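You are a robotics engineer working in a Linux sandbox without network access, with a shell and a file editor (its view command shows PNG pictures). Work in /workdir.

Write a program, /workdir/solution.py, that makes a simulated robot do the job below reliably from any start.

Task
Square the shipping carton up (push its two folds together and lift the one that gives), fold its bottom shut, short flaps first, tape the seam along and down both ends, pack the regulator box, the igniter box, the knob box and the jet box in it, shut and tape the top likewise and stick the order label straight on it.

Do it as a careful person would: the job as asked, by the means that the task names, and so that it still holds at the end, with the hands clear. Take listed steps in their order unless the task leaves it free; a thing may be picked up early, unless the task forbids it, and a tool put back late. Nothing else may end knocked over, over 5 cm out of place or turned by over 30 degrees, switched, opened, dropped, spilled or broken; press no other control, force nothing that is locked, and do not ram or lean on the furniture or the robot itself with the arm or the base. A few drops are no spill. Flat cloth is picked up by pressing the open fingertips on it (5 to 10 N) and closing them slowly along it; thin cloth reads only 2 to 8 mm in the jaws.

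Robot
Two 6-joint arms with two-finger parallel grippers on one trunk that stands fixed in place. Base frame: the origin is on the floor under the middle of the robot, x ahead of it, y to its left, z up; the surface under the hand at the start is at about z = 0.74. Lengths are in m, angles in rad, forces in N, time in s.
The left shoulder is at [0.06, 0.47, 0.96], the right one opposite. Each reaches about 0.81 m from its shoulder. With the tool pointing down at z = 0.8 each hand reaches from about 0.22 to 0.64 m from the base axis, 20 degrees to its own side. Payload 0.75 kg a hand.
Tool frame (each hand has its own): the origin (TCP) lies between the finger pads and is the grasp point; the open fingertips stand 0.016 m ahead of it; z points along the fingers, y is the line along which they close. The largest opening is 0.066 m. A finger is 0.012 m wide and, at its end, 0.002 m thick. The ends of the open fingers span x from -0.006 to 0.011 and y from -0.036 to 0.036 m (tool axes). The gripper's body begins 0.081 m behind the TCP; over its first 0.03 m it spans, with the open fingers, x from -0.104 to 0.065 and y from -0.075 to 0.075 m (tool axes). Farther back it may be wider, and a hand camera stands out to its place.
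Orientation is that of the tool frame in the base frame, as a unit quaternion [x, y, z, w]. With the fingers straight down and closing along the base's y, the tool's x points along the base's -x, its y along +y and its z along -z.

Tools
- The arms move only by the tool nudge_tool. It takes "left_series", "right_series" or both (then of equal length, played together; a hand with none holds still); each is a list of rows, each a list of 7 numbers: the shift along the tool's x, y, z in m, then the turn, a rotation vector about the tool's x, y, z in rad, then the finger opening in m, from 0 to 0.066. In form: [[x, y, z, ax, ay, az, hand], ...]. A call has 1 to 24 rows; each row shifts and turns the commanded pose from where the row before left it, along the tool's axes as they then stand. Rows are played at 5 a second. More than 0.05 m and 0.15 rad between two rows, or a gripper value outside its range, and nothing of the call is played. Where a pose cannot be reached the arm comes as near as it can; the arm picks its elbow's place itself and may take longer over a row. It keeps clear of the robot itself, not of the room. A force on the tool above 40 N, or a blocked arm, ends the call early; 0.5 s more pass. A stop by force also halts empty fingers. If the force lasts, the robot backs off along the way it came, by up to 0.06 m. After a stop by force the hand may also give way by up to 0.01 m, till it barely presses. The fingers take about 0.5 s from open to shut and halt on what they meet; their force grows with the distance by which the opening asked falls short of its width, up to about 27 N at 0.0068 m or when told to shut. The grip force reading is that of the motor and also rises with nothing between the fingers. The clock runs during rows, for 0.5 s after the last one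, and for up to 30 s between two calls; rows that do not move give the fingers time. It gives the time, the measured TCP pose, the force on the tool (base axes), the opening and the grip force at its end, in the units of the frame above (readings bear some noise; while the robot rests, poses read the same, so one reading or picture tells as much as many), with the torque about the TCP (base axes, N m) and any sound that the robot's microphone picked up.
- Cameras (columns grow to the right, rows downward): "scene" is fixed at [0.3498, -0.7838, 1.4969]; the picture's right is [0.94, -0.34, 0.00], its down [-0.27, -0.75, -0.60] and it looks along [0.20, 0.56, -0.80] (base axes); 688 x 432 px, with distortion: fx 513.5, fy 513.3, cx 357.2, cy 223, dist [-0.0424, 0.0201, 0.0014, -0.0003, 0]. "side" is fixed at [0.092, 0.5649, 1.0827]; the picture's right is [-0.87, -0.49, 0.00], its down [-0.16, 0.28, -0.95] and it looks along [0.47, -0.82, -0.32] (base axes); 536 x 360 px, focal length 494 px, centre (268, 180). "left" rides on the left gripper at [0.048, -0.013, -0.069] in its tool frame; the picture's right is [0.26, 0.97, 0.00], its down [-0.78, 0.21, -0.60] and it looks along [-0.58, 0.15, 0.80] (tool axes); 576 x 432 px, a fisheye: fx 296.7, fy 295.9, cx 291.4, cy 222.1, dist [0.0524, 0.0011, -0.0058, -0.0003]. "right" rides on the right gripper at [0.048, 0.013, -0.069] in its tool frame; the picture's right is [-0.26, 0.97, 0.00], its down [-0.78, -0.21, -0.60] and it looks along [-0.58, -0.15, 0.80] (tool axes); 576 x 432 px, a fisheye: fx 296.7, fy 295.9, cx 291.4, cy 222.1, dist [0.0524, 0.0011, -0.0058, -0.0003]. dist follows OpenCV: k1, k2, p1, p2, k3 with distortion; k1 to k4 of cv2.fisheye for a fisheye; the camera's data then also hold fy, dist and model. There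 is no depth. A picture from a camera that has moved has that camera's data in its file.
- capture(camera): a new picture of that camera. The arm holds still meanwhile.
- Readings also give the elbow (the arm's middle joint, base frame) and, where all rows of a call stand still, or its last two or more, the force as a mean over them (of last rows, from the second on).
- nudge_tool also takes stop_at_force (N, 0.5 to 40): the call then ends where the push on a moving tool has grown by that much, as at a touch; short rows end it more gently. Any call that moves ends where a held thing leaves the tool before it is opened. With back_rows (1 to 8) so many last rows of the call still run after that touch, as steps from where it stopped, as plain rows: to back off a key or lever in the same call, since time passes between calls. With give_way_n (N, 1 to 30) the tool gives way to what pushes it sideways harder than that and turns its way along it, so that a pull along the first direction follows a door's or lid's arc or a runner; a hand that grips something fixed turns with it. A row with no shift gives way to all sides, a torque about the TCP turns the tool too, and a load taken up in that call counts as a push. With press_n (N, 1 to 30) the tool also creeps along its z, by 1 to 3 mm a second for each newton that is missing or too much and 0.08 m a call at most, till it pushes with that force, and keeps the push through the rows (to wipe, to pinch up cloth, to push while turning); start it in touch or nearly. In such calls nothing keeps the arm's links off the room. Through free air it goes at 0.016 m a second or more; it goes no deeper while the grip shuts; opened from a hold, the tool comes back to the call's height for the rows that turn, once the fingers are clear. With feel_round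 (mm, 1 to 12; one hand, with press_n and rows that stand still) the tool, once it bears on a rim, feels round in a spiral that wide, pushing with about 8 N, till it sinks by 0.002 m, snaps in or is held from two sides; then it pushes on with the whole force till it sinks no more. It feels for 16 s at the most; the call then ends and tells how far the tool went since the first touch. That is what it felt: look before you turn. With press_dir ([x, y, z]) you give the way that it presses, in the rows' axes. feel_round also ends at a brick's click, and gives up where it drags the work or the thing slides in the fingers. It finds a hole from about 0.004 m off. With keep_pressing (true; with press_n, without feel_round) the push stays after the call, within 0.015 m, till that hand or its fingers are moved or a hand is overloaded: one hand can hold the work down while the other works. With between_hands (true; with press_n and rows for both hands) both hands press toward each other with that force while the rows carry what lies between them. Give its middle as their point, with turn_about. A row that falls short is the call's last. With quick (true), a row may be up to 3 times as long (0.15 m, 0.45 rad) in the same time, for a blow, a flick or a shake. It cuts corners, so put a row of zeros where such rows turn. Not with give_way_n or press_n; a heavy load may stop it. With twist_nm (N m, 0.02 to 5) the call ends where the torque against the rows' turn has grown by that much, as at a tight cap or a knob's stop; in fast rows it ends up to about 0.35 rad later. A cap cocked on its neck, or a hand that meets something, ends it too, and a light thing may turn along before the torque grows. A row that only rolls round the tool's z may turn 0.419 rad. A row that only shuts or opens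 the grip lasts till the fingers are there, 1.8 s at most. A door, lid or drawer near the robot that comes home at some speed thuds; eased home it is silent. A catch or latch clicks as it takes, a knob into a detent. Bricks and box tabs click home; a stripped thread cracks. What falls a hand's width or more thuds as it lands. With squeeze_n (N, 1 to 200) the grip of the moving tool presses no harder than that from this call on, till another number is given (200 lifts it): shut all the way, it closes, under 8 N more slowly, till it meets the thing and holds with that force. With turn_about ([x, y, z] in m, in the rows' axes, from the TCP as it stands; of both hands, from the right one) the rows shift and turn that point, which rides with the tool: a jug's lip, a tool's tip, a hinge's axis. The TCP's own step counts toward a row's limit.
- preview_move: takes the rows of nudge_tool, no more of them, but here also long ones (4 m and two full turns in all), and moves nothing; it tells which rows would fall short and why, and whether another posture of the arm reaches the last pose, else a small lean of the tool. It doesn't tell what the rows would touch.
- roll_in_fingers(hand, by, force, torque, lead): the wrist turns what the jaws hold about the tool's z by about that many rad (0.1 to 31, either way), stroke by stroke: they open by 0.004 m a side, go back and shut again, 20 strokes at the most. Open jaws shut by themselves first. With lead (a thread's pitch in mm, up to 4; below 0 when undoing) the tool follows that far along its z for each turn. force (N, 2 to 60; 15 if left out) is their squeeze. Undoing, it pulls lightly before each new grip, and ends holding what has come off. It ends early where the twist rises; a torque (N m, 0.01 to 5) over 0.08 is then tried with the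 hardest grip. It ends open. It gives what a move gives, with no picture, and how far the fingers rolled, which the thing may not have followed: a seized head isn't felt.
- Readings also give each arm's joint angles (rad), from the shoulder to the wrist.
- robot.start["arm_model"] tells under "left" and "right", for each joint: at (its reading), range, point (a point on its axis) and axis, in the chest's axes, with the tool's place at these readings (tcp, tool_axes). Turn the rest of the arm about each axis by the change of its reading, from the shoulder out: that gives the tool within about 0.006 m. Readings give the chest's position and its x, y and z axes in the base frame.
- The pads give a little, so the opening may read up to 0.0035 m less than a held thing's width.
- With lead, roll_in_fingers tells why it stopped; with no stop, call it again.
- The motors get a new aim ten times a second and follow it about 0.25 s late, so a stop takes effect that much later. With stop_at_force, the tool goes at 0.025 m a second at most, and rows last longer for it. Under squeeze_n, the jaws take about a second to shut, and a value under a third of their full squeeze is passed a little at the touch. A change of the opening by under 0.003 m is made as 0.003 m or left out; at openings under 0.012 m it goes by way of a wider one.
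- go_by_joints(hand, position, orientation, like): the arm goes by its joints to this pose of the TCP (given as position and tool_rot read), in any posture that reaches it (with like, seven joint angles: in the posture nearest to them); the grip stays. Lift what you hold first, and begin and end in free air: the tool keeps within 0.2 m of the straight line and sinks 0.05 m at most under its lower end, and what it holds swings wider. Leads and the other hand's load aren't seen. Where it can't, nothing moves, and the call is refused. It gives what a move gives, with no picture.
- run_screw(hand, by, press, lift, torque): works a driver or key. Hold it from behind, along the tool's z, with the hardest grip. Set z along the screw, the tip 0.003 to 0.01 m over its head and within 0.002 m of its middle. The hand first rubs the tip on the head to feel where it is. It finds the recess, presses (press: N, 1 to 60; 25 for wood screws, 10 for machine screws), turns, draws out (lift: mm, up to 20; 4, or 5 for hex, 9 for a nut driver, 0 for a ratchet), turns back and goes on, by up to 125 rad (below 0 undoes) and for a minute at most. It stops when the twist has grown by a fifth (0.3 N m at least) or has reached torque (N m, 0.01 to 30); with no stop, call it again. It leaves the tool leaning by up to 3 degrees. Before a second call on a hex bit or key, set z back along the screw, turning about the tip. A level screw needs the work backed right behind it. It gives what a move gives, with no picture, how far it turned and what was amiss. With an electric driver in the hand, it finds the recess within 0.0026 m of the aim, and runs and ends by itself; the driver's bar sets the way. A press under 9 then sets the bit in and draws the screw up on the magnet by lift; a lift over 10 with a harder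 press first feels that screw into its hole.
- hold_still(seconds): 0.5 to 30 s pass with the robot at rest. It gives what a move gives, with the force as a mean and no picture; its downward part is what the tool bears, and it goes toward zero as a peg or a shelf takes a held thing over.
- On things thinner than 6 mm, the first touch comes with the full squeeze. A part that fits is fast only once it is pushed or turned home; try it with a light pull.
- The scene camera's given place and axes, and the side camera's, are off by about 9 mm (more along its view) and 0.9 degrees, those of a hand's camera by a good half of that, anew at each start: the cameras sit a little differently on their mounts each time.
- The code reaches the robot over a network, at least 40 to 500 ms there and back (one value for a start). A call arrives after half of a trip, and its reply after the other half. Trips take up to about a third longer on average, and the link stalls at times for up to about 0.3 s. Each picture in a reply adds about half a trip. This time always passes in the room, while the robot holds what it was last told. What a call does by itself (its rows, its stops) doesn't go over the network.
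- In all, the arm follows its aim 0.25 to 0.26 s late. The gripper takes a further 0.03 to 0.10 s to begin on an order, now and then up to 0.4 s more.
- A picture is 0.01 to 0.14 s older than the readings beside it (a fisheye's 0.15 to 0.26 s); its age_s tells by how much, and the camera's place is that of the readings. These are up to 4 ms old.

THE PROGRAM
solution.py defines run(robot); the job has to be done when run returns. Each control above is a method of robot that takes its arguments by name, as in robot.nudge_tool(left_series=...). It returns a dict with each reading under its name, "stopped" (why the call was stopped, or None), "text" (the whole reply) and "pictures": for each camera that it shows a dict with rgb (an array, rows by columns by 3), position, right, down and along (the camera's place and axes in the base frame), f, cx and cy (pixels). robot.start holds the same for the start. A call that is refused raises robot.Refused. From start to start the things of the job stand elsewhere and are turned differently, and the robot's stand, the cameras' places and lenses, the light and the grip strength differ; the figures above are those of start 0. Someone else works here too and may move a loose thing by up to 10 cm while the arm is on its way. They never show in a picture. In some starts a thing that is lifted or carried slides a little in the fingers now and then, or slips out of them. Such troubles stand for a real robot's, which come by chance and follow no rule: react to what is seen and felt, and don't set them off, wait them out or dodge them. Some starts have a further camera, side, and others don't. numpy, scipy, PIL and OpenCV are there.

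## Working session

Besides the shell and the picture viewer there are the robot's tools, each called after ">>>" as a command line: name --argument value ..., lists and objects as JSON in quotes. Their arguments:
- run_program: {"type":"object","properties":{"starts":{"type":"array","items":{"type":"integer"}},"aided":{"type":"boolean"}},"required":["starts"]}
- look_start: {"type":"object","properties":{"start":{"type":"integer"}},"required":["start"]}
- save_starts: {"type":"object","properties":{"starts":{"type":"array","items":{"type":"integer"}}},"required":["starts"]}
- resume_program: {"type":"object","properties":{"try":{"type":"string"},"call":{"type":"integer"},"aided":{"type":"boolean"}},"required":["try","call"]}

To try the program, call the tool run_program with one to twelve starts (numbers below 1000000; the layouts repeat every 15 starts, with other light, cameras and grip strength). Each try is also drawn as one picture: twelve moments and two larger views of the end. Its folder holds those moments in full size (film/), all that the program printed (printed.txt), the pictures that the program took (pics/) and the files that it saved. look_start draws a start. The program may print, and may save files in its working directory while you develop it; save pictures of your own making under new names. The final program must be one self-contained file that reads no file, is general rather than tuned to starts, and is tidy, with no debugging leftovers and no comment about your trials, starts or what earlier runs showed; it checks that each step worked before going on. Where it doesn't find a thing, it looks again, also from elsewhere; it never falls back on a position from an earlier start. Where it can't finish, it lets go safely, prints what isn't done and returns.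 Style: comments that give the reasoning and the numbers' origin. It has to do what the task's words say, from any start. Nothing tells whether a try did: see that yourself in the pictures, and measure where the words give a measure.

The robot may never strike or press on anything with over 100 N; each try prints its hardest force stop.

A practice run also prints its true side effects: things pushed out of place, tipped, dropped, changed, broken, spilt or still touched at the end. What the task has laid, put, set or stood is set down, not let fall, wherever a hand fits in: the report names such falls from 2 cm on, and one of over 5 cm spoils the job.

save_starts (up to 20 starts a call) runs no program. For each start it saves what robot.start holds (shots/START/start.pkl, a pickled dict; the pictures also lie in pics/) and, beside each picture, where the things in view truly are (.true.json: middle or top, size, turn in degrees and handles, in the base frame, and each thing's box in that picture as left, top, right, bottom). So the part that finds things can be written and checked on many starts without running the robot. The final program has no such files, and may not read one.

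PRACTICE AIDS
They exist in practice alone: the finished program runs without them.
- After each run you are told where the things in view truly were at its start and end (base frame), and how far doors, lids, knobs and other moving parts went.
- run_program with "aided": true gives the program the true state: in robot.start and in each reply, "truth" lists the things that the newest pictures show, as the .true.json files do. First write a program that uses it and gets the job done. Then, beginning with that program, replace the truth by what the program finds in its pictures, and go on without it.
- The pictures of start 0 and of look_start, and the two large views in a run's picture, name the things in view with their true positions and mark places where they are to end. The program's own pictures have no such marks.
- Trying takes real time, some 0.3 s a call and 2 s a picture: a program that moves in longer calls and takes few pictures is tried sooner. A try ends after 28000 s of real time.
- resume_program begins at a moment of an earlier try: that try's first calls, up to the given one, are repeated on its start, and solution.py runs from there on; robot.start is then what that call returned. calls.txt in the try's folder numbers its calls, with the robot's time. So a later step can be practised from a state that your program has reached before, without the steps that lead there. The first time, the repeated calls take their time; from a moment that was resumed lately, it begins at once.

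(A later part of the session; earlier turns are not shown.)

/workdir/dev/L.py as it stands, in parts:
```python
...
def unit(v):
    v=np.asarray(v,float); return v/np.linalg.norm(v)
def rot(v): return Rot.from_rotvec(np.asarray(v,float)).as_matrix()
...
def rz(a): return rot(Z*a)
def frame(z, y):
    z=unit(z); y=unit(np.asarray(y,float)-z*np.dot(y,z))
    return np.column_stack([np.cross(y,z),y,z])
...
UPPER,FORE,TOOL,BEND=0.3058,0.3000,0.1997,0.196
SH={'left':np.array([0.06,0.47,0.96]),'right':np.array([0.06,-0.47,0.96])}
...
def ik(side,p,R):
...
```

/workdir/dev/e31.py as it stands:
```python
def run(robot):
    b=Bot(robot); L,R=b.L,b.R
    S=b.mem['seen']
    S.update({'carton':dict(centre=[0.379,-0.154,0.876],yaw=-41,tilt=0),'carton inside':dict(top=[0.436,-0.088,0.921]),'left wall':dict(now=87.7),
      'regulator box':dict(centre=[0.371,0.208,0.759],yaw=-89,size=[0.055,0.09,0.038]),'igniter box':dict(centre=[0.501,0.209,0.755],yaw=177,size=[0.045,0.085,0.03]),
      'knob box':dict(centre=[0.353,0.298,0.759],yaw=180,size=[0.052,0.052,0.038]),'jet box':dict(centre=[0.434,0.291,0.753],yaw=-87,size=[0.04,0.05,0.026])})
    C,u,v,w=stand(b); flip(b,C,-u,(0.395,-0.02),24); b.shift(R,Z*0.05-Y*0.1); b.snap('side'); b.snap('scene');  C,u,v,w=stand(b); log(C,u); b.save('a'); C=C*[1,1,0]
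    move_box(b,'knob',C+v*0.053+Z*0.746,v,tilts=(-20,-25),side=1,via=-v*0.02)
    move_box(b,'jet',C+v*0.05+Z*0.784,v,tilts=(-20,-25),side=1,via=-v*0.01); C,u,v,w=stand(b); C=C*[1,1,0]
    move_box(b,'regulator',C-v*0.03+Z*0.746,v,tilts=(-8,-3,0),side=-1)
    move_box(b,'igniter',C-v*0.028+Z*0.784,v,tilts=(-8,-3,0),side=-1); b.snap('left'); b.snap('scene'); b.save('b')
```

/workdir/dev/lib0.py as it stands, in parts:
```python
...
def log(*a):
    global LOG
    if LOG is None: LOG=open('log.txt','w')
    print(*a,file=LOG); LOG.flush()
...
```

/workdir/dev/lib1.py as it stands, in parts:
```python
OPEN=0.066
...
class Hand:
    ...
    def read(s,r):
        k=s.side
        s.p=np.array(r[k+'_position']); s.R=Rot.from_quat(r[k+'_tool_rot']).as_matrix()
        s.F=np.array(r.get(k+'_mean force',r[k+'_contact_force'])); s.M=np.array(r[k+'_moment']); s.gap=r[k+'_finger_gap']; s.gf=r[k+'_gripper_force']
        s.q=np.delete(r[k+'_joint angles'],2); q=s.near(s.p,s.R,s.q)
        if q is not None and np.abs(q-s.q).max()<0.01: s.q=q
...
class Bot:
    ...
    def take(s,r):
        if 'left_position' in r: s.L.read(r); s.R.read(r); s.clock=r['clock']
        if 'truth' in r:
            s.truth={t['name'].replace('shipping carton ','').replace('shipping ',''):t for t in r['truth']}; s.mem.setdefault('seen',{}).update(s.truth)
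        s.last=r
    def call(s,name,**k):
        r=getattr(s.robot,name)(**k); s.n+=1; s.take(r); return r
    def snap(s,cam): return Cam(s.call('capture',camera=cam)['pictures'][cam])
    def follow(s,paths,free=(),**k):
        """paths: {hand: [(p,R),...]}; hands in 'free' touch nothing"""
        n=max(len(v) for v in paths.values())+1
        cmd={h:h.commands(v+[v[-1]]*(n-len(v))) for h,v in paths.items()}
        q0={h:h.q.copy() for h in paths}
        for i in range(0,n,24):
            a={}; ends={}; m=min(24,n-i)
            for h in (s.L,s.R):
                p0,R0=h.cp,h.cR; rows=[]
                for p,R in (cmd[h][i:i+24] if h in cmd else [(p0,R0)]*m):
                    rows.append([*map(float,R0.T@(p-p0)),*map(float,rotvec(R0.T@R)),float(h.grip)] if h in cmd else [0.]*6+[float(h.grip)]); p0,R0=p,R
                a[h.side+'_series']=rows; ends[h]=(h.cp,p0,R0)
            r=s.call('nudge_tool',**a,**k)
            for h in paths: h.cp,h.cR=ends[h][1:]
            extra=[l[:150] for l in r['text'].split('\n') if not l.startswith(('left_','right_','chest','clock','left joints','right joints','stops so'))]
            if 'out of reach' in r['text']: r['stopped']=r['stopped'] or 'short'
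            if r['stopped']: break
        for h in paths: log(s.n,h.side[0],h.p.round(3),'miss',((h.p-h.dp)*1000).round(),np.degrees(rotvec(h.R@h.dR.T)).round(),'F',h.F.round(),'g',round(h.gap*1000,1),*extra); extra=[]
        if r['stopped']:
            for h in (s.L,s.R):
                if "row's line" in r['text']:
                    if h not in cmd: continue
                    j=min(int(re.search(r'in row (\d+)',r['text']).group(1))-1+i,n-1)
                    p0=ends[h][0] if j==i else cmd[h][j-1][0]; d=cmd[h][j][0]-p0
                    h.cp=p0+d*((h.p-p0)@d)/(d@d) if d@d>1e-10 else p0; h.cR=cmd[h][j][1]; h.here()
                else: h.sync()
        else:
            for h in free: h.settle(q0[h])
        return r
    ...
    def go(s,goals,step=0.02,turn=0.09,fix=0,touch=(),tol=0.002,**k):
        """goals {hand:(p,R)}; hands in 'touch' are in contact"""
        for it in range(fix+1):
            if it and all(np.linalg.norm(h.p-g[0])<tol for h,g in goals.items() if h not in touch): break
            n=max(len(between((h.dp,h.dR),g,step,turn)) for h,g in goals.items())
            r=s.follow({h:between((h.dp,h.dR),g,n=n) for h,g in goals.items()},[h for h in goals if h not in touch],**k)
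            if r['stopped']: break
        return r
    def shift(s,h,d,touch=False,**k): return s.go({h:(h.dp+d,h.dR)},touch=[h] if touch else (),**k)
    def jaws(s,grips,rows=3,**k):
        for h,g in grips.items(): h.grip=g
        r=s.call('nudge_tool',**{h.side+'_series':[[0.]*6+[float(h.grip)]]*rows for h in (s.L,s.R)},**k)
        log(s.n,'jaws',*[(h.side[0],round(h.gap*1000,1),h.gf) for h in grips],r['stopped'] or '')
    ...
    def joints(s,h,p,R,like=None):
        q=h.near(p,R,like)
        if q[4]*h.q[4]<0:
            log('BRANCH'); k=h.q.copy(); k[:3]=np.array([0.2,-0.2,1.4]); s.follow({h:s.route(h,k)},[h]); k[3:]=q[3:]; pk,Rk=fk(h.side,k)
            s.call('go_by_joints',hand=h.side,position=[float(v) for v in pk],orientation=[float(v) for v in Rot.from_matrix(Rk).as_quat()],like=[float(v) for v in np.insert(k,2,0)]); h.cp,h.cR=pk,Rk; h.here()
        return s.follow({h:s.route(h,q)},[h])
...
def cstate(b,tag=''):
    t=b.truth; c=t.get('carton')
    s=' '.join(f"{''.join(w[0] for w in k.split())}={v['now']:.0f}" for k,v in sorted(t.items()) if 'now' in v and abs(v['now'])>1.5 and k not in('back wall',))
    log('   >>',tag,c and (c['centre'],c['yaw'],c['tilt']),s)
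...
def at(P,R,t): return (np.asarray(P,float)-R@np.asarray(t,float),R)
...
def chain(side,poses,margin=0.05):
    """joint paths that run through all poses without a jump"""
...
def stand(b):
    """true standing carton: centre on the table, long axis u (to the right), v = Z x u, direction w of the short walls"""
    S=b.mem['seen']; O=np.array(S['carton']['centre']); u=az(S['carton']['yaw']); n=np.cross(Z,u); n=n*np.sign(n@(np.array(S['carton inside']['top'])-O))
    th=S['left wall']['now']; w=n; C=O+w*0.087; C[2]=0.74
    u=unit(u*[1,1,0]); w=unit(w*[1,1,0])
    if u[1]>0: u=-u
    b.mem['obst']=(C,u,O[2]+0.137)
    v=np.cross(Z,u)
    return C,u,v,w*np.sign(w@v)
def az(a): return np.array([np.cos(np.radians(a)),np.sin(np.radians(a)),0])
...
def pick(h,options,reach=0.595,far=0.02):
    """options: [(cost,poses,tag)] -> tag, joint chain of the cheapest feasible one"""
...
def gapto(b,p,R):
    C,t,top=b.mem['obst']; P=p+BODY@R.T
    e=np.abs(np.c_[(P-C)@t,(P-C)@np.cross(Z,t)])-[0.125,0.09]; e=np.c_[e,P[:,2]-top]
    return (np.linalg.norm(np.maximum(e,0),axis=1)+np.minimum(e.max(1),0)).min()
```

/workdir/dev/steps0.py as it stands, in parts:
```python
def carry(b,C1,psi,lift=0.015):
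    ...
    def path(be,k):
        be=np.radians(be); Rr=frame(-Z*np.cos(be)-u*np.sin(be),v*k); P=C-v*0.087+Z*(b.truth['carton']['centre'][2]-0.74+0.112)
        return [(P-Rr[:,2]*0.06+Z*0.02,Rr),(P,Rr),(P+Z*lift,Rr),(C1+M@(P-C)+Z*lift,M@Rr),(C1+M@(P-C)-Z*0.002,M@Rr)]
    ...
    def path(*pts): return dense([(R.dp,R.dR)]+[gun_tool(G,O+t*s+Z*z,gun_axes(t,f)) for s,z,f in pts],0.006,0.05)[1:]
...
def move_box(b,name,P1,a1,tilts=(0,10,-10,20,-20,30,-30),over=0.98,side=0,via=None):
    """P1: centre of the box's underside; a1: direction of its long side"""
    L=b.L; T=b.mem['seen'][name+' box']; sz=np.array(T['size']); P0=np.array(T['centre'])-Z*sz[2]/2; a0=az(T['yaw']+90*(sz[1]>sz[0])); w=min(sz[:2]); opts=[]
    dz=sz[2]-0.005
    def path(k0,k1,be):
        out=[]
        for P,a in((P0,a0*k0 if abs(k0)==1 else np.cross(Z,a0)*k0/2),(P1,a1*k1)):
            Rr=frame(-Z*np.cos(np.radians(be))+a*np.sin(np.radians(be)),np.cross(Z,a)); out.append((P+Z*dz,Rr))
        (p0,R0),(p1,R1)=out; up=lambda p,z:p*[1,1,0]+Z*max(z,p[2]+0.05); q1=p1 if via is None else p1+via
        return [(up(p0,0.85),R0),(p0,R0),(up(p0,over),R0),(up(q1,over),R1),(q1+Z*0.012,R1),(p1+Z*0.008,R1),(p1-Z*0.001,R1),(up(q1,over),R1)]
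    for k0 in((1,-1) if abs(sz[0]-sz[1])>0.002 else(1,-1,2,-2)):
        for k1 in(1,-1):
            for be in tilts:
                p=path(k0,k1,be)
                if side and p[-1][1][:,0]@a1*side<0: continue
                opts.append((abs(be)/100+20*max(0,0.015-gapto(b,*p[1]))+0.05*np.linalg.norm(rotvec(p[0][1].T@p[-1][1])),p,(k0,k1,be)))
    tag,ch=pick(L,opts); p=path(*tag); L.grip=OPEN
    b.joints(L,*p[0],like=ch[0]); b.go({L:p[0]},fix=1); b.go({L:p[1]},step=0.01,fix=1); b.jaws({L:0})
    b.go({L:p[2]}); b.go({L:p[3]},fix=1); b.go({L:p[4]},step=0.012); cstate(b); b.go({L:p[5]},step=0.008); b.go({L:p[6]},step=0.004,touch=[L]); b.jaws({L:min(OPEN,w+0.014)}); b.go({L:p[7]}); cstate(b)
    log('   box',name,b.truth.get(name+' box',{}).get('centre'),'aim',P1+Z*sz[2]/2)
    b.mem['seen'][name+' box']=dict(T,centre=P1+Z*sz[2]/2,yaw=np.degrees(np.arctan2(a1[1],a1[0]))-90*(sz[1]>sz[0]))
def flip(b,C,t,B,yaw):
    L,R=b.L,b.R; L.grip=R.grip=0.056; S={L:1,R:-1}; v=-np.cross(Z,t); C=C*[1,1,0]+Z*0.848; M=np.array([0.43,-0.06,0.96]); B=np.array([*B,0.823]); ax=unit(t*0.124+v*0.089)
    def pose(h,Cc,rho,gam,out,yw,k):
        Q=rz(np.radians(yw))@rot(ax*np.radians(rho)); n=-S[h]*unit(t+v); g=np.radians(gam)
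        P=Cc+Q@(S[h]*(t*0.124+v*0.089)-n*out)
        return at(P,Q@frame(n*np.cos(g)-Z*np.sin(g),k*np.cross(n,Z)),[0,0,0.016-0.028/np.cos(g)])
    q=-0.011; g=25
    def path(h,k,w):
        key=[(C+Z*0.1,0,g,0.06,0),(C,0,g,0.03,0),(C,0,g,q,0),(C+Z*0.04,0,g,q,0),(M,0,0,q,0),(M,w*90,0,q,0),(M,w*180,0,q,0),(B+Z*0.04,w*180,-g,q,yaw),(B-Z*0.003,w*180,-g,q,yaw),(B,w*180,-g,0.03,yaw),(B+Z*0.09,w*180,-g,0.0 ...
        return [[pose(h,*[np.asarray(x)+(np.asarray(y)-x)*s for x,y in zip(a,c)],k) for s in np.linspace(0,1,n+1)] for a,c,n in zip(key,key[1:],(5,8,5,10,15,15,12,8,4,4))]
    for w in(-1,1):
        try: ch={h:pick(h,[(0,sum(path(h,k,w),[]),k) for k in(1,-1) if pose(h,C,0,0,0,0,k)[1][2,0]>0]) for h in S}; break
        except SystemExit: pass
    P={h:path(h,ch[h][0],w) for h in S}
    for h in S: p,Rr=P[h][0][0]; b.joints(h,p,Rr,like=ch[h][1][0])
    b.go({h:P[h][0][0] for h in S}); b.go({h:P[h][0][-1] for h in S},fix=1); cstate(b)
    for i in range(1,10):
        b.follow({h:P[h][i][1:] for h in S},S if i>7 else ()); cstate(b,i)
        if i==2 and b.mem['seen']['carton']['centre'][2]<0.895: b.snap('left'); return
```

```bash
cd /workdir/dev; cat > mock.py <<'E'
import sys,numpy as np,pickle,os
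from scipy.spatial.transform import Rotation as Rot
class Mock:
    """kinematics only: plays rows exactly"""
    class Refused(Exception): pass
    def __init__(s,g,q=None,truth=None):
        s.g=g; s.t=0; s.truth=truth; s.q=q or {'left':np.array([0.955,0.532,0.946,0,1.677,0.953]),'right':np.array([0.583,0.257,1.456,0,1.44,0.579])}
        s.P={k:g['fk'](k,v) for k,v in s.q.items()}; s.gap={'left':0.066,'right':0.066}; s.start=s.reply()
    def reply(s,text=''):
        r={'clock':s.t,'stopped':None,'text':text,'pictures':{}}
        for k in s.q:
            p,R=s.g['fk'](k,s.q[k]); r.update({k+'_position':list(p),k+'_tool_rot':list(Rot.from_matrix(R).as_quat()),k+'_contact_force':[0,0,0],k+'_moment':[0,0,0],k+'_finger_gap':s.gap[k],k+'_gripper_force':0,k+'_joint angles':list(np.insert(s.q[k],2,0))})
        if s.truth: r['truth']=s.truth
        return r
    def nudge_tool(s,**a):
        text=''
        for k in s.q:
            rows=a.get(k+'_series',[]); assert len(rows)<=24
            for row in rows:
                assert np.linalg.norm(row[:3])<=0.05 and np.linalg.norm(row[3:6])<=0.15 and 0<=row[6]<=0.066,row
                p,R=s.P[k]; s.P[k]=(p+R@row[:3],R@Rot.from_rotvec(row[3:6]).as_matrix()); s.gap[k]=row[6]
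                c=s.g['ik'](k,*s.P[k]); q=min(c,key=lambda q:np.abs(q-s.q[k]).sum()) if c else None
                if q is None or np.abs(q-s.q[k]).max()>0.9: print('MOCK out of reach',k,s.P[k][0].round(3),s.q[k].round(1)); text='out of reach'; s.P[k]=(p,R); break
                s.q[k]=q
        s.t+=0.2*len(rows)+0.8
        return s.reply(text)
    def go_by_joints(s,hand,position,orientation,like):
        print('MOCK go_by_joints',hand); s.q[hand]=np.delete(like,2); s.P[hand]=s.g['fk'](hand,s.q[hand]); return s.reply()
    def hold_still(s,seconds): s.t+=seconds; return s.reply()
    def capture(s,camera):
        s.t+=0.5; return dict(pictures={camera:dict(position=[0,0,0],right=[1,0,0],down=[0,1,0],along=[0,0,1],f=300,cx=0,cy=0)},text='')
if __name__=='__main__':
    os.chdir('/tmp'); g={}; exec(open('/workdir/solution.py').read(),g); m=Mock(g); g['run'](m); print('mock ok',round(m.t),'s')
E
cat lib0.py cam0.py lib1.py gun0.py steps0.py > L.py
cat > /tmp/t.py <<'E'
import sys; sys.path.insert(0,'/workdir/dev')
from L import *
C=np.array([0.436,-0.088,0.848]); t=az(139); v=-np.cross(Z,t); ax=unit(t*0.124+v*0.089); S={'left':1,'right':-1}
def pose(h,Cc,rho,gam,out,yw,k):
    Q=rz(np.radians(yw))@rot(ax*np.radians(rho)); n=-S[h]*unit(t+v); g=np.radians(gam)
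    P=Cc+Q@(S[h]*(t*0.124+v*0.089)-n*out)
    return at(P,Q@frame(n*np.cos(g)-Z*np.sin(g),k*np.cross(n,Z)),[0,0,0.016-0.028/np.cos(g)])
q=-0.011; g=25; M=np.array([0.43,-0.06,0.96])
for B in [(0.43,-0.08),(0.41,-0.05),(0.395,-0.02),(0.395,0.0)]:
  for yaw in (0,12,24):
    Bz=np.array([*B,0.823]); out=[]
    for w in(-1,1):
      for h in S:
        k=[k for k in(1,-1) if pose(h,C,0,0,0,0,k)[1][2,0]>0][0]
        key=[(C+Z*0.1,0,g,0.06,0),(C,0,g,0.03,0),(C,0,g,q,0),(C+Z*0.04,0,g,q,0),(M,0,0,q,0),(M,w*90,0,q,0),(M,w*180,0,q,0),(Bz+Z*0.04,w*180,-g,q,yaw),(Bz-Z*0.003,w*180,-g,q,yaw),(Bz,w*180,-g,0.03,yaw),(Bz+Z*0.09,w*180,-g,0.07,yaw)]
        P=sum([[pose(h,*[np.asarray(x)+(np.asarray(y)-x)*s for x,y in zip(a,c)],k) for s in np.linspace(0,1,n+1)] for a,c,n in zip(key,key[1:],(5,8,5,10,15,15,12,8,4,4))],[])
        ch=chain(h,P); out.append((w,h[0],[int(np.sign(c[0][4])) for c in ch],round(max(np.linalg.norm(p-R[:,2]*TOOL-SH[h]) for p,R in P),3)))
    print(B,yaw,out)
E
python3 /tmp/t.py
```

```text
(0.43, -0.08) 0 [(-1, 'l', [1], np.float64(0.417)), (-1, 'r', [1], np.float64(0.498)), (1, 'l', [-1], np.float64(0.417)), (1, 'r', [-1], np.float64(0.498))]
(0.43, -0.08) 12 [(-1, 'l', [], np.float64(0.417)), (-1, 'r', [1], np.float64(0.574)), (1, 'l', [-1], np.float64(0.417)), (1, 'r', [], np.float64(0.574))]
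(0.43, -0.08) 24 [(-1, 'l', [], np.float64(0.417)), (-1, 'r', [], np.float64(0.645)), (1, 'l', [-1], np.float64(0.417)), (1, 'r', [], np.float64(0.645))]
(0.41, -0.05) 0 [(-1, 'l', [1], np.float64(0.417)), (-1, 'r', [1], np.float64(0.483)), (1, 'l', [-1], np.float64(0.417)), (1, 'r', [-1], np.float64(0.483))]
(0.41, -0.05) 12 [(-1, 'l', [], np.float64(0.417)), (-1, 'r', [1], np.float64(0.558)), (1, 'l', [-1], np.float64(0.417)), (1, 'r', [], np.float64(0.558))]
(0.41, -0.05) 24 [(-1, 'l', [], np.float64(0.417)), (-1, 'r', [], np.float64(0.631)), (1, 'l', [-1], np.float64(0.417)), (1, 'r', [], np.float64(0.631))]
(0.395, -0.02) 0 [(-1, 'l', [1], np.float64(0.417)), (-1, 'r', [1], np.float64(0.483)), (1, 'l', [-1], np.float64(0.417)), (1, 'r', [-1], np.float64(0.483))]
(0.395, -0.02) 12 [(-1, 'l', [], np.float64(0.417)), (-1, 'r', [1], np.float64(0.549)), (1, 'l', [-1], np.float64(0.417)), (1, 'r', [-1], np.float64(0.549))]
(0.395, -0.02) 24 [(-1, 'l', [], np.float64(0.417)), (-1, 'r', [], np.float64(0.624)), (1, 'l', [-1], np.float64(0.417)), (1, 'r', [], np.float64(0.624))]
(0.395, 0.0) 0 [(-1, 'l', [1], np.float64(0.417)), (-1, 'r', [1], np.float64(0.483)), (1, 'l', [-1], np.float64(0.417)), (1, 'r', [-1], np.float64(0.483))]
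(0.395, 0.0) 12 [(-1, 'l', [], np.float64(0.417)), (-1, 'r', [1], np.float64(0.553)), (1, 'l', [-1], np.float64(0.417)), (1, 'r', [-1], np.float64(0.553))]
(0.395, 0.0) 24 [(-1, 'l', [], np.float64(0.417)), (-1, 'r', [], np.float64(0.629)), (1, 'l', [-1], np.float64(0.417)), (1, 'r', [], np.float64(0.629))]
```

```bash
cd /workdir/dev; python3 - <<'E'
s=open('e31.py').read()
s=s.replace("flip(b,C,-u,(0.395,-0.02),24); b.shift(R,Z*0.05-Y*0.1); b.snap('side'); b.snap('scene');  C,u,v,w=stand(b);","""flip(b,C,-u,(0.41,-0.05),0); b.shift(R,Z*0.05-Y*0.1); b.shift(L,Z*0.05+Y*0.1); b.snap('side'); b.snap('scene')
    if not b.truth: S.update({'carton':dict(centre=[0.49,-0.08,0.792],yaw=68,tilt=0),'carton inside':dict(top=[0.41,-0.05,0.921])})
    carry(b,(0.395,-0.01),90); b.shift(R,Z*0.05-Y*0.15);  b.snap('side'); b.snap('scene')
    if not b.truth: S.update({'carton':dict(centre=[0.482,-0.01,0.792],yaw=90,tilt=0),'carton inside':dict(top=[0.395,-0.01,0.921])})
    C,u,v,w=stand(b);""")
open('e31.py','w').write(s)
s=open('lib1.py').read()
s=s.replace("        if 'truth' in r:\n","        s.mem.setdefault('seen',{})\n        if 'truth' in r:\n")
s=s.replace("b.mem['obst']=(C,u,O[2]+0.137)","b.mem['obst']=(C,u,0.93 if O[2]<0.83 else O[2]+0.137)")
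open('lib1.py','w').write(s)
s=open('steps0.py').read()
s=s.replace("b.truth['carton']['centre'][2]-0.74+0.112","b.mem['seen']['carton']['centre'][2]-0.74+0.112").replace("if i==2 and b.mem","if i==2 and b.truth and b.mem")
open('steps0.py','w').write(s)
E
./mk lib0.py cam0.py lib1.py gun0.py steps0.py e31.py; python3 mock.py; grep -E "pick|UNRE|BRANCH|JUMP" /tmp/log.txt
```

```text
pick left 1 [0.5 0.3 2.  1.6 0.9 1. ] [ 0.6  0.2  2.4  2.3  0.7 -2.7]
pick right 1 [0.  0.5 1.7 1.2 1.4 1. ] [ 0.1  0.7  1.5  1.1  1.5 -2.2]
pick right (0, -1) [ 1.   0.7  0.8  0.   1.6 -0.1] [ 1.1  0.6  1.1  0.   1.4 -0.5]
pick left (1, -1, -25) [ 0.7  0.   2.4 -0.7  0.5 -1.9] [ 1.   0.8  0.6 -0.4  1.5 -2.1]no posture for left
```

```bash
cd /workdir/dev; python3 - <<'E'
s=open('steps0.py').read()
old=s[s.index("    for k0 in((1,-1)"):s.index("    log('   box'")]
new='''    K0=(1,-1) if abs(sz[0]-sz[1])>0.002 else(1,-1,2,-2)
    for be in tilts:
        try:
            k1,c1=pick(L,[(0,path(1,k,be)[3:],k) for k in(1,-1) if not side or path(1,k,be)[-1][1][:,0]@a1*side>0])
            k0,c0=pick(L,[(20*max(0,0.015-gapto(b,*path(k,k1,be)[1])),path(k,k1,be)[:3],k) for k in K0]); break
        except SystemExit: pass
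    p=path(k0,k1,be); L.grip=OPEN
    b.joints(L,*p[0],like=c0[0]); b.go({L:p[0]},fix=1); b.go({L:p[1]},step=0.01,fix=1); b.jaws({L:0})
    b.go({L:p[2]}); b.joints(L,*p[3],like=c1[0]); b.go({L:p[3]},fix=1); b.go({L:p[4]},step=0.012); cstate(b); b.go({L:p[5]},step=0.008); b.go({L:p[6]},step=0.004,touch=[L]); b.snap('side'); cstate(b); b.jaws({L:min(OPEN,w+0.014)}); b.go({L:p[7]}); cstate(b)
'''
s=s.replace(old,new); open('steps0.py','w').write(s)
E
./mk lib0.py cam0.py lib1.py gun0.py steps0.py e31.py; python3 mock.py; grep -E "pick|UNRE|BRANCH|JUMP" /tmp/log.txt
```

```text
pick left 1 [0.5 0.3 2.  1.6 0.9 1. ] [ 0.6  0.2  2.4  2.3  0.7 -2.7]
pick right 1 [0.  0.5 1.7 1.2 1.4 1. ] [ 0.1  0.7  1.5  1.1  1.5 -2.2]
pick right (0, -1) [ 1.   0.7  0.8  0.   1.6 -0.1] [ 1.1  0.6  1.1  0.   1.4 -0.5]
pick left -1 [ 1.   0.8  0.6 -0.4  1.5 -2.1] [ 1.   0.8  0.6 -0.4  1.5 -2.1]
pick left 1 [ 0.7  0.   2.4 -0.7  0.5 -1.9] [ 0.7 -0.2  2.2 -0.4  0.9 -2.3]Traceback (most recent call last):
  File "/workdir/dev/mock.py", line 33, in <module>
    os.chdir('/tmp'); g={}; exec(open('/workdir/solution.py').read(),g); m=Mock(g); g['run'](m); print('mock ok',round(m.t),'s')
                                                                                    ~~~~~~~~^^^
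  File "<string>", line 455, in run
  File "<string>", line 419, in move_box
UnboundLocalError: cannot access local variable 'k0' where it is not associated with a value
```

```bash
cd /workdir/dev; cat > /tmp/t.py <<'E'
import sys; sys.path.insert(0,'/workdir/dev')
from L import *
for be in (-20,-10,0):
  for a in (X,-X,Y,-Y):
    Rr=frame(-Z*np.cos(np.radians(be))+a*np.sin(np.radians(be)),np.cross(Z,a))
    print(be,a,[[q.round(1) for q in ik('left',np.array([0.434,0.291,z]),Rr)] for z in (0.76,0.98)])
E
python3 /tmp/t.py
```

```text
-20 [1. 0. 0.] [[array([0.4, 0.7, 1.5, 0.1, 1.2, 0.3]), array([ 0.4,  0.7,  1.5, -3. , -1.2, -2.8])], [array([0.4, 0.4, 1.3, 0.1, 1.8, 0.4]), array([ 0.4,  0.4,  1.3, -3. , -1.8, -2.8])]]
-20 [-1. -0. -0.] [[array([ 0.5,  0.5,  2.1, -0.6,  0.3, -2.1]), array([ 0.5,  0.5,  2.1,  2.6, -0.3,  1.1])], [array([ 0.5,  0. ,  1.8, -0.2,  1. , -2.5]), array([ 0.5,  0. ,  1.8,  2.9, -1. ,  0.6])]]
-20 [0. 1. 0.] [[array([0.3, 0.5, 1.9, 0.6, 0.6, 1.4]), array([ 0.3,  0.5,  1.9, -2.6, -0.6, -1.8])], [array([0.3, 0.1, 1.7, 0.4, 1.2, 1.7]), array([ 0.3,  0.1,  1.7, -2.8, -1.2, -1.4])]]
-20 [-0. -1. -0.] [[array([ 0.6,  0.7,  1.7, -0.3,  1. , -0.8]), array([ 0.6,  0.7,  1.7,  2.8, -1. ,  2.4])], [array([ 0.6,  0.3,  1.4, -0.3,  1.6, -1. ]), array([ 0.6,  0.3,  1.4,  2.9, -1.6,  2.2])]]
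-10 [1. 0. 0.] [[array([0.4, 0.6, 1.7, 0.1, 1. , 0.4])], [array([0.4, 0.3, 1.4, 0.1, 1.6, 0.4])]]
-10 [-1. -0. -0.] [[array([ 0.5,  0.5,  2. , -0.2,  0.5, -2.5]), array([ 0.5,  0.5,  2. ,  3. , -0.5,  0.6])], [array([ 0.5,  0.1,  1.7, -0.1,  1.2, -2.6]), array([ 0.5,  0.1,  1.7,  3.1, -1.2,  0.5])]]
-10 [0. 1. 0.] [[array([0.4, 0.5, 1.9, 0.3, 0.7, 1.7]), array([ 0.4,  0.5,  1.9, -2.9, -0.7, -1.4])], [array([0.4, 0.2, 1.6, 0.2, 1.3, 1.9]), array([ 0.4,  0.2,  1.6, -3. , -1.3, -1.2])]]
-10 [-0. -1. -0.] [[array([ 0.5,  0.6,  1.8, -0.2,  0.9, -0.9]), array([ 0.5,  0.6,  1.8,  2.9, -0.9,  2.2])], [array([ 0.5,  0.3,  1.5, -0.2,  1.5, -1. ]), array([ 0.5,  0.3,  1.5,  3. , -1.5,  2.1])]]
0 [1. 0. 0.] [[array([ 0.4,  0.6,  1.8, -0. ,  0.7,  0.4])], [array([ 0.4,  0.2,  1.6, -0. ,  1.4,  0.4])]]
0 [-1. -0. -0.] [[array([ 0.4,  0.6,  1.8, -0. ,  0.7, -2.7])], [array([ 0.4,  0.2,  1.6, -0. ,  1.4, -2.7])]]
0 [0. 1. 0.] [[array([ 0.4,  0.6,  1.8, -0. ,  0.7,  2. ])], [array([ 0.4,  0.2,  1.6, -0. ,  1.4,  2. ])]]
0 [-0. -1. -0.] [[array([ 0.4,  0.6,  1.8, -0. ,  0.7, -1.1])], [array([ 0.4,  0.2,  1.6, -0. ,  1.4, -1.1])]]
```

```bash
cd /workdir/dev; sed -i 's/(0.395,-0.01),90/(0.39,0.02),90/; s/\[0.482,-0.01,0.792\]/[0.477,0.02,0.792]/; s/\[0.395,-0.01,0.921\]/[0.39,0.02,0.921]/' e31.py; ./mk lib0.py cam0.py lib1.py gun0.py steps0.py e31.py; python3 mock.py; grep -E "pick|UNRE|BRANCH|JUMP" /tmp/log.txt
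```

```text
mock ok 205 s
pick left 1 [0.5 0.3 2.  1.6 0.9 1. ] [ 0.6  0.2  2.4  2.3  0.7 -2.7]
pick right 1 [0.  0.5 1.7 1.2 1.4 1. ] [ 0.1  0.7  1.5  1.1  1.5 -2.2]
pick right (0, -1) [ 1.   0.7  0.8  0.   1.6 -0.1] [ 1.1  0.8  0.9  0.   1.5 -0.5]
pick left -1 [ 1.   0.7  0.8 -0.3  1.4 -2.1] [ 1.   0.7  0.8 -0.3  1.4 -2.1]
pick left 1 [ 0.7  0.1  2.3 -0.4  0.5 -2.1] [ 0.7 -0.2  2.1 -0.3  1.  -2.4]
pick left -1 [ 1.   0.7  0.8 -0.3  1.4 -2.2] [ 1.   0.7  0.8 -0.3  1.4 -2.2]
pick left -1 [ 0.5  0.2  2.  -0.4  0.6 -2.3] [ 0.5  0.   1.8 -0.2  1.  -2.5]
pick left 1 [1.  0.8 0.7 0.  1.7 1. ] [1.  0.8 0.7 0.  1.7 1. ]
pick left -1 [ 0.7  0.3  1.9 -0.   0.9 -2.4] [ 0.7  0.2  1.6 -0.   1.3 -2.4]
pick left 1 [1.  0.8 0.7 0.  1.8 1. ] [1.  0.8 0.7 0.  1.8 1. ]
pick left -1 [0.5 0.7 1.3 0.1 1.2 2. ] [0.5 0.6 1.  0.  1.5 2. ]
```

>>> resume_program --try "052_start8" --call 198 --aided true

```text
start 8: the program crashed; ended at 446 s after 25 calls; force stops 0; side effects: none; picture: runs/055_start8/film.png
truly, at the start (base frame, m): shipping carton middle [0.439, -0.166, 0.742], turned -84.0 degrees; regulator box middle [0.401, 0.112, 0.759], turned -75.0 degrees; shipping carton inside top [0.395, -0.171, 0.828], turned -84.0 degrees; igniter box middle [0.501, 0.209, 0.755], turned 177.0 degrees; knob box middle [0.501, 0.091, 0.759], turned -97.0 degrees; jet box middle [0.434, 0.291, 0.753], turned -87.0 degrees; order label middle [0.668, 0.168, 0.815], turned -108.0 degrees; shipping carton left wall middle [0.436, -0.132, 0.749], turned to 2.0 degrees (shut 90.0, open 0.0); shipping carton left bottom flap middle [0.346, -0.14, 0.749], turned to 0.0 degrees (shut 90.0, open 0.0); shipping carton front bottom flap middle [0.346, -0.176, 0.742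], turned to 0.0 degrees (shut 90.0, open 0.0); shipping carton left top flap middle [0.525, -0.123, 0.749], turned to 0.0 degrees (shut 90.0, open 0.0); shipping carton back wall middle [0.456, -0.336, 0.752], turned to 178.0 degrees (shut 90.0, open 0.0); shipping carton front top flap middle [0.532, -0.157, 0.742], turned to 0.0 degrees (shut 90.0, open 0.0); shipping carton back bottom flap middle [0.363, -0.345, 0.752], turned to 0.0 degrees (shut 90.0, open 0.0); shipping carton right wall middle [0.459, -0.371, 0.745], turned to 2.0 degrees (shut 90.0, open 0.0); shipping carton right bottom flap middle [0.37, -0.379, 0.745], turned to -0.0 degrees (shut 90.0, open 0.0)
truly, at the end (base frame, m): shipping carton middle [0.387, -0.157, 0.876], turned -38.0 degrees; regulator box middle [0.371, 0.208, 0.759], turned -89.0 degrees; shipping carton inside top [0.44, -0.089, 0.921], turned -38.0 degrees; igniter box middle [0.501, 0.209, 0.755], turned 177.0 degrees; knob box middle [0.353, 0.298, 0.759], turned 180.0 degrees; jet box middle [0.434, 0.291, 0.753], turned -87.0 degrees; order label middle [0.668, 0.168, 0.815], turned -108.0 degrees; shipping carton left wall middle [0.346, -0.016, 0.876], turned to 87.7 degrees (shut 90.0, open 0.0); shipping carton left bottom flap middle [0.38, -0.044, 0.923], turned to 90.0 degrees (shut 90.0, open 0.0); shipping carton back wall middle [0.498, -0.024, 0.876], turned to 92.3 degrees (shut 90.0, open 0.0); shipping carton left top flap middle [0.347, -0.016, 0.787], turned to 1.0 degrees (shut 90.0, open 0.0); shipping carton back bottom flap middle [0.472, -0.058, 0.927], turned to 90.2 degrees (shut 90.0, open 0.0); shipping carton front bottom flap middle [0.413, -0.123, 0.927], turned to 90.2 degrees (shut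 90.0, open 0.0); shipping carton back top flap middle [0.498, -0.024, 0.783], turned to 0.1 degrees (shut 90.0, open 0.0); shipping carton right bottom flap middle [0.506, -0.138, 0.923], turned to 90.1 degrees (shut 90.0, open 0.0); label feeder middle [0.692, 0.16, 0.777], turned -108.0 degrees
truly, parts that move: shipping carton left wall turns from 90 (shut) to 0 (open) degrees: 2 at the start, 2 to 87.7 on the way, 87.7 at the end; shipping carton left bottom flap turns from 90 (shut) to 0 (open) degrees: 0 at the start, 0 to 90 on the way, 90 at the end; shipping carton front bottom flap turns from 90 (shut) to 0 (open) degrees: 0 at the start, 0 to 90.2 on the way, 90.2 at the end; shipping carton left top flap turns from 90 (shut) to 0 (open) degrees: 0 at the start, 0 to 1 on the way, 1 at the end; shipping carton back wall turns from 90 (shut) to 0 (open) degrees: 178 at the start, 92.3 to 178 on the way, 92.3 at the end; shipping carton front top flap turns from 90 (shut) to 0 (open) degrees: 0 at the start, 0 to 0.3 on the way, 0.2 at the end; shipping carton back bottom flap turns from 90 (shut) to 0 (open) degrees: 0 at the start, 0 to 90.3 on the way, 90.2 at the end; shipping carton right wall turns from 90 (shut) to 0 (open) degrees: 2 at the start, 2 to 87.7 on the way, 87.7 at the end
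Traceback (most recent call last):
  File "solution.py", line 454, in run
    move_box(b,'knob',C+v*0.053+Z*0.746,v,tilts=(-20,-25),side=1,via=-v*0.02)
    ~~~~~~~~^^^^^^^^^^^^^^^^^^^^^^^^^^^^^^^^^^^^^^^^^^^^^^^^^^^^^^^^^^^^^^^^^
  File "solution.py", line 419, in move_box
    p=path(k0,k1,be); L.grip=OPEN
           ^^
UnboundLocalError: cannot access local variable 'k0' where it is not associated with a value
```

```bash
cd /workdir/dev; ./lg '>>|box|SAVED|jaws|stop' 150 | tail -50; ./pm 3 0.85 side
```

```text
 >> ([0.379, -0.154, 0.876], -41.0, 90) lbf=90 lw=88 rbf=90 rw=88
 >> 1 ([0.391, -0.157, 0.876], -38.0, 90) lbf=90 lw=88 rbf=90 rw=88
6 l [0.403 0.043 0.844] miss [1 7 -38] [1 0 0] F [-1 1 1] g 55.9 stopped in row 2 (right hand): the held thing left the tool; the commanded pose is no
 >> 2 ([0.386, -0.157, 0.88], -38.0, 90) lbf=90 lw=88 rbf=90 rw=88
17 jaws ('r', 0.0, 25.1)
21 jaws ('r', 39.9, 0.0)
 >> ([0.387, -0.157, 0.876], -38.0, 90) bbf=90 fbf=90 lbf=90 lw=88 rbf=90
SAVED a 055_start8 call 221
(1365, 306)
```

```bash
cd /workdir/dev; ./lg . 260 | head -24; echo; RUN=047 ./lg . 200 | grep -A22 -E "pick left (1|-1) " | tail -32 | cut -c1-120
```

```text
pick left 1 [0.5 0.3 2 1.6 0.9 1] [0.6 0.2 2.4 2.3 0.7 -2.7]
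pick right 1 [0 0.5 1.7 1.2 1.4 1] [0.1 0.7 1.5 1.1 1.5 -2.2]
route left up 0.0 0.005 15
1 l [0.4 0.107 0.95] miss [2 0 8] [0 -1 0] F [6 -4 -3] g 55.9
route right up 0.0 0.017 12
2 r [0.476 -0.286 0.941] miss [1 -2 -1] [-1 -1 0] F [0 1 3] g 55.9
3 l [0.396 0.106 0.94] miss [-1 -1 -1] [0 0 0] F [0 -1 2] g 55.9
3 r [0.474 -0.283 0.942] miss [-1 0 0] [0 0 0] F [0 -1 2] g 55.9
4 l [0.4 0.076 0.842] miss [1 -1 0] [0 0 0] F [-4 3 2] g 55.9
4 r [0.473 -0.252 0.842] miss [0 1 1] [0 0 0] F [-5 -1 2] g 55.9
 >> ([0.379, -0.154, 0.876], -41.0, 90) lbf=90 lw=88 rbf=90 rw=88
5 l [0.407 0.042 0.84] miss [5 6 -2] [1 0 1] F [-6 13 4] g 55.5
5 r [0.483 -0.228 0.842] miss [13 -16 0] [0 0 -3] F [0 -10 1] g 56.6
 >> 1 ([0.391, -0.157, 0.876], -38.0, 90) lbf=90 lw=88 rbf=90 rw=88
6 l [0.403 0.043 0.844] miss [1 7 -38] [1 0 0] F [-1 1 1] g 55.9 stopped in row 2 (right hand): the held thing left the tool; the commanded pose is now the measured one
6 r [0.479 -0.228 0.849] miss [9 -15 -33] [-1 1 -3] F [0 -2 0] g 56.2
 >> 2 ([0.386, -0.157, 0.88], -38.0, 90) lbf=90 lw=88 rbf=90 rw=88
8 r [0.478 -0.328 0.898] miss [-1 0 -1] [0 0 0] F [0 1 -3] g 56.2
9 l [0.402 0.142 0.894] miss [-1 0 0] [0 0 0] F [6 -3 -4] g 55.5
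pick right (15, 1) [0.6 0.4 1 0.3 1.8 1.3] [1.1 0.5 1.1 0.1 1.3 2.6]
route right up 0.5 0.008 14
12 r [0.4 -0.167 1.066] miss [1 0 0] [0 0 0] F [-8 -6 -4] g 50.2
13 r [0.398 -0.167 1.064] miss [-1 -1 -2] [0 1 0] F [1 1 1] g 50.2
14 r [0.402 -0.167 1.065] miss [2 0 -1] [0 0 -1] F [3 2 -1] g 50.2

pick left 1 [0.5 0.3 2 -1.5 -0.9 -2.2] [0.6 0.4 2.3 -0.7 -0.8 0.3]
pick right 1 [0 0.5 1.7 -2 -1.4 -2.2] [0 0.8 1.4 -2.1 -1.6 0.9]
147 joints left [0.3936 0.1083 0.9686] [0.5191 0.2402 1.9755 -1.6401 -0.8415 -2.0346] None
148 joints right [0.4745 -0.2816 0.9703] [0.0194 0.4077 1.7115 -1.9818 -1.3972 -2.0775] None
149 l [0.394 0.109 0.936] miss [-3 2 -10] [1 1 0] F [1 0 2] g 55.9
149 r [0.474 -0.282 0.936] miss [-3 0 -9] [0 1 0] F [1 -1 3] g 55.9
150 l [0.401 0.077 0.847] miss [2 -1 1] [0 0 0] F [-3 3 3] g 55.9
150 r [0.477 -0.251 0.847] miss [2 1 1] [0 0 0] F [-5 -1 2] g 55.9
151 l [0.399 0.078 0.845] miss [-1 0 -1] [0 0 0] F [2 0 3] g 55.9
151 r [0.476 -0.251 0.846] miss [2 1 0] [0 0 0] F [6 0 -5] g 55.9
 >> ([0.378, -0.151, 0.876], -40.0, 90) lbf=90 lw=88 rbf=90 rw=88
152 l [0.41 0.043 0.845] miss [7 6 -1] [0 0 1] F [-9 17 7] g 56.2
152 r [0.486 -0.228 0.847] miss [14 -17 1] [-1 0 -3] F [1 -15 2] g 57.0
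 >> 1 ([0.393, -0.158, 0.876], -37.0, 90) lbf=90 lw=88 rbf=90 rw=88
153 l [0.4 0.04 0.879] miss [-2 4 -7] [1 0 -1] F [1 6 -5] g 56.6
153 r [0.482 -0.226 0.885] miss [10 -15 -1] [-1 0 -3] F [12 -8 -4] g 57.8
 >> 2 ([0.388, -0.161, 0.913], -34.0, 90) lbf=90 lw=88 rbf=90 rw=88
155 l [0.393 0.066 0.958] miss [-3 1 -2] [0 0 -1] F [0 4 -4] g 56.6
155 r [0.475 -0.198 0.961] miss [11 -12 1] [0 0 -3] F [4 -7 2] g 57.0
 >> 3 ([0.381, -0.134, 0.999], -35.0, 90) lbf=90 lw=88 rbf=90 rw=88
156 l [0.405 0.071 0.969] miss [6 5 6] [-1 0 1] F [2 5 -2] g 56.6
156 r [0.466 -0.196 0.951] miss [5 -10 -5] [-1 0 -1] F [-3 -8 -2] g 57.0
 >> 4 ([0.488, -0.106, 1.025], -79.0, 136) lbf=90 lw=88 rbf=90 rw=88
```

```bash
cd /workdir/dev; python3 - <<'E'
s=open('steps0.py').read()
s=s.replace("L.grip=R.grip=0.056; S={L:1,R:-1}; v=-np.cross(Z,t); C=C*[1,1,0]+Z*0.848","L.grip=R.grip=0.066; S={L:1,R:-1}; v=-np.cross(Z,t); C=C*[1,1,0]+Z*0.85").replace("0.016-0.028/np.cos(g)","0.016-0.033/np.cos(g)")
s=s.replace("""        if i==2 and b.truth and b.mem""","""        log('      gf',L.gf,R.gf)
        if i==2 and b.mem.get('test'):
            b.go({h:(h.dp-h.dR[:,2]*[1,1,0]*0.03,h.dR) for h in S},step=0.003,touch=S); cstate(b); b.mem['test']=0; b.go({h:(h.dp+Z*0.1,h.dR) for h in S}); b.snap('side'); b.snap('scene'); C,u,v,w=stand(b); return flip(b,C,-u,B[:2],yaw)
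        if i==2 and b.truth and b.mem""")
s=s.replace("(C+Z*0.04,0,g,q,0),(M","(C+Z*0.02,0,g,q,0),(M")
open('steps0.py','w').write(s)
s=open('e31.py').read()
s=s.replace("    C,u,v,w=stand(b); flip","    b.mem['test']=1; C,u,v,w=stand(b); flip")
open('e31.py','w').write(s)
E
./mk lib0.py cam0.py lib1.py gun0.py steps0.py e31.py; python3 mock.py
```

```text
mock ok 230 s
```

>>> resume_program --try "052_start8" --call 198 --aided true

```text
start 8: the program crashed; ended at 469 s after 37 calls; force stops 0; side effects: none; picture: runs/056_start8/film.png
truly, at the start (base frame, m): shipping carton middle [0.439, -0.166, 0.742], turned -84.0 degrees; regulator box middle [0.401, 0.112, 0.759], turned -75.0 degrees; shipping carton inside top [0.395, -0.171, 0.828], turned -84.0 degrees; igniter box middle [0.501, 0.209, 0.755], turned 177.0 degrees; knob box middle [0.501, 0.091, 0.759], turned -97.0 degrees; jet box middle [0.434, 0.291, 0.753], turned -87.0 degrees; order label middle [0.668, 0.168, 0.815], turned -108.0 degrees; shipping carton left wall middle [0.436, -0.132, 0.749], turned to 2.0 degrees (shut 90.0, open 0.0); shipping carton left bottom flap middle [0.346, -0.14, 0.749], turned to 0.0 degrees (shut 90.0, open 0.0); shipping carton front bottom flap middle [0.346, -0.176, 0.742], turned to 0.0 degrees (shut 90.0, open 0.0); shipping carton left top flap middle [0.525, -0.123, 0.749], turned to 0.0 degrees (shut 90.0, open 0.0); shipping carton back wall middle [0.456, -0.336, 0.752], turned to 178.0 degrees (shut 90.0, open 0.0); shipping carton front top flap middle [0.532, -0.157, 0.742], turned to 0.0 degrees (shut 90.0, open 0.0); shipping carton back bottom flap middle [0.363, -0.345, 0.752], turned to 0.0 degrees (shut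 90.0, open 0.0); shipping carton right wall middle [0.459, -0.371, 0.745], turned to 2.0 degrees (shut 90.0, open 0.0); shipping carton right bottom flap middle [0.37, -0.379, 0.745], turned to -0.0 degrees (shut 90.0, open 0.0)
truly, at the end (base frame, m): shipping carton middle [0.375, -0.158, 0.876], turned -42.0 degrees; regulator box middle [0.371, 0.208, 0.759], turned -89.0 degrees; shipping carton inside top [0.432, -0.094, 0.921], turned -42.0 degrees; igniter box middle [0.501, 0.209, 0.755], turned 177.0 degrees; knob box middle [0.353, 0.298, 0.759], turned 180.0 degrees; jet box middle [0.434, 0.291, 0.753], turned -87.0 degrees; order label middle [0.668, 0.168, 0.815], turned -108.0 degrees; shipping carton left wall middle [0.344, -0.015, 0.876], turned to 87.7 degrees (shut 90.0, open 0.0); shipping carton left bottom flap middle [0.375, -0.045, 0.923], turned to 90.0 degrees (shut 90.0, open 0.0); shipping carton back wall middle [0.495, -0.033, 0.876], turned to 92.3 degrees (shut 90.0, open 0.0); shipping carton left top flap middle [0.344, -0.015, 0.787], turned to 1.0 degrees (shut 90.0, open 0.0); shipping carton back bottom flap middle [0.466, -0.065, 0.927], turned to 90.2 degrees (shut 90.0, open 0.0); shipping carton front bottom flap middle [0.403, -0.126, 0.927], turned to 90.2 degrees (shut 90.0, open 0.0); shipping carton back top flap middle [0.494, -0.034, 0.783], turned to 0.8 degrees (shut 90.0, open 0.0); shipping carton right bottom flap middle [0.495, -0.147, 0.923], turned to 90.1 degrees (shut 90.0, open 0.0); label feeder middle [0.692, 0.16, 0.777], turned -108.0 degrees
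truly, parts that move: shipping carton left wall turns from 90 (shut) to 0 (open) degrees: 2 at the start, 2 to 87.7 on the way, 87.7 at the end; shipping carton left bottom flap turns from 90 (shut) to 0 (open) degrees: 0 at the start, 0 to 90 on the way, 90 at the end; shipping carton front bottom flap turns from 90 (shut) to 0 (open) degrees: 0 at the start, 0 to 90.2 on the way, 90.2 at the end; shipping carton left top flap turns from 90 (shut) to 0 (open) degrees: 0 at the start, 0 to 1 on the way, 1 at the end; shipping carton back wall turns from 90 (shut) to 0 (open) degrees: 178 at the start, 92.3 to 178 on the way, 92.3 at the end; shipping carton front top flap turns from 90 (shut) to 0 (open) degrees: 0 at the start, 0 to 0.8 on the way, 0.1 at the end; shipping carton back bottom flap turns from 90 (shut) to 0 (open) degrees: 0 at the start, 0 to 90.3 on the way, 90.2 at the end; shipping carton right wall turns from 90 (shut) to 0 (open) degrees: 2 at the start, 2 to 87.7 on the way, 87.7 at the end
Traceback (most recent call last):
  File "solution.py", line 457, in run
    move_box(b,'knob',C+v*0.053+Z*0.746,v,tilts=(-20,-25),side=1,via=-v*0.02)
    ~~~~~~~~^^^^^^^^^^^^^^^^^^^^^^^^^^^^^^^^^^^^^^^^^^^^^^^^^^^^^^^^^^^^^^^^^
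  File "solution.py", line 419, in move_box
    p=path(k0,k1,be); L.grip=OPEN
           ^^
UnboundLocalError: cannot access local variable 'k0' where it is not associated with a value
```

```bash
cd /workdir/dev; ./lg '>>|box|SAVED|jaws|stop|gf' 150 | tail -70; ./pm 3 0.85 side
```

```text
 >> ([0.379, -0.154, 0.876], -41.0, 90) lbf=90 lw=88 rbf=90 rw=88
 >> 1 ([0.387, -0.155, 0.876], -40.0, 90) lbf=90 lw=88 rbf=90 rw=88
 gf 1.0 1.0
 >> 2 ([0.386, -0.154, 0.891], -40.0, 91) lbf=90 lw=88 rbf=90 rw=88
 gf 1.2 0.6
 >> ([0.378, -0.151, 0.876], -41.0, 90) lbf=90 lw=88 rbf=90 rw=88
 >> ([0.378, -0.151, 0.876], -41.0, 90) fbf=90 lw=88 rbf=90 rw=88
 >> 1 ([0.386, -0.152, 0.876], -40.0, 90) bbf=90 fbf=90 lw=88 rbf=90 rw=88
 gf 1.0 0.7
 >> 2 ([0.384, -0.15, 0.893], -40.0, 91) fbf=90 lw=88 rbf=90 rw=88
 gf 1.5 1.0
28 jaws ('r', 0.0, 25.0)
33 jaws ('r', 39.9, 0.0)
 >> ([0.375, -0.158, 0.876], -42.0, 90) bbf=90 fbf=90 lbf=90 lw=88 rbf=90
SAVED a 056_start8 call 233
(1365, 306)
```

```bash
cd /workdir/dev; sed -i 's/\[2\]<0.895: b.snap/[2]<0.884: b.snap/' steps0.py; sed -i "s/b.mem\['test'\]=1; //" e31.py; ./mk lib0.py cam0.py lib1.py gun0.py steps0.py e31.py; python3 mock.py
```

```text
mock ok 205 s
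```

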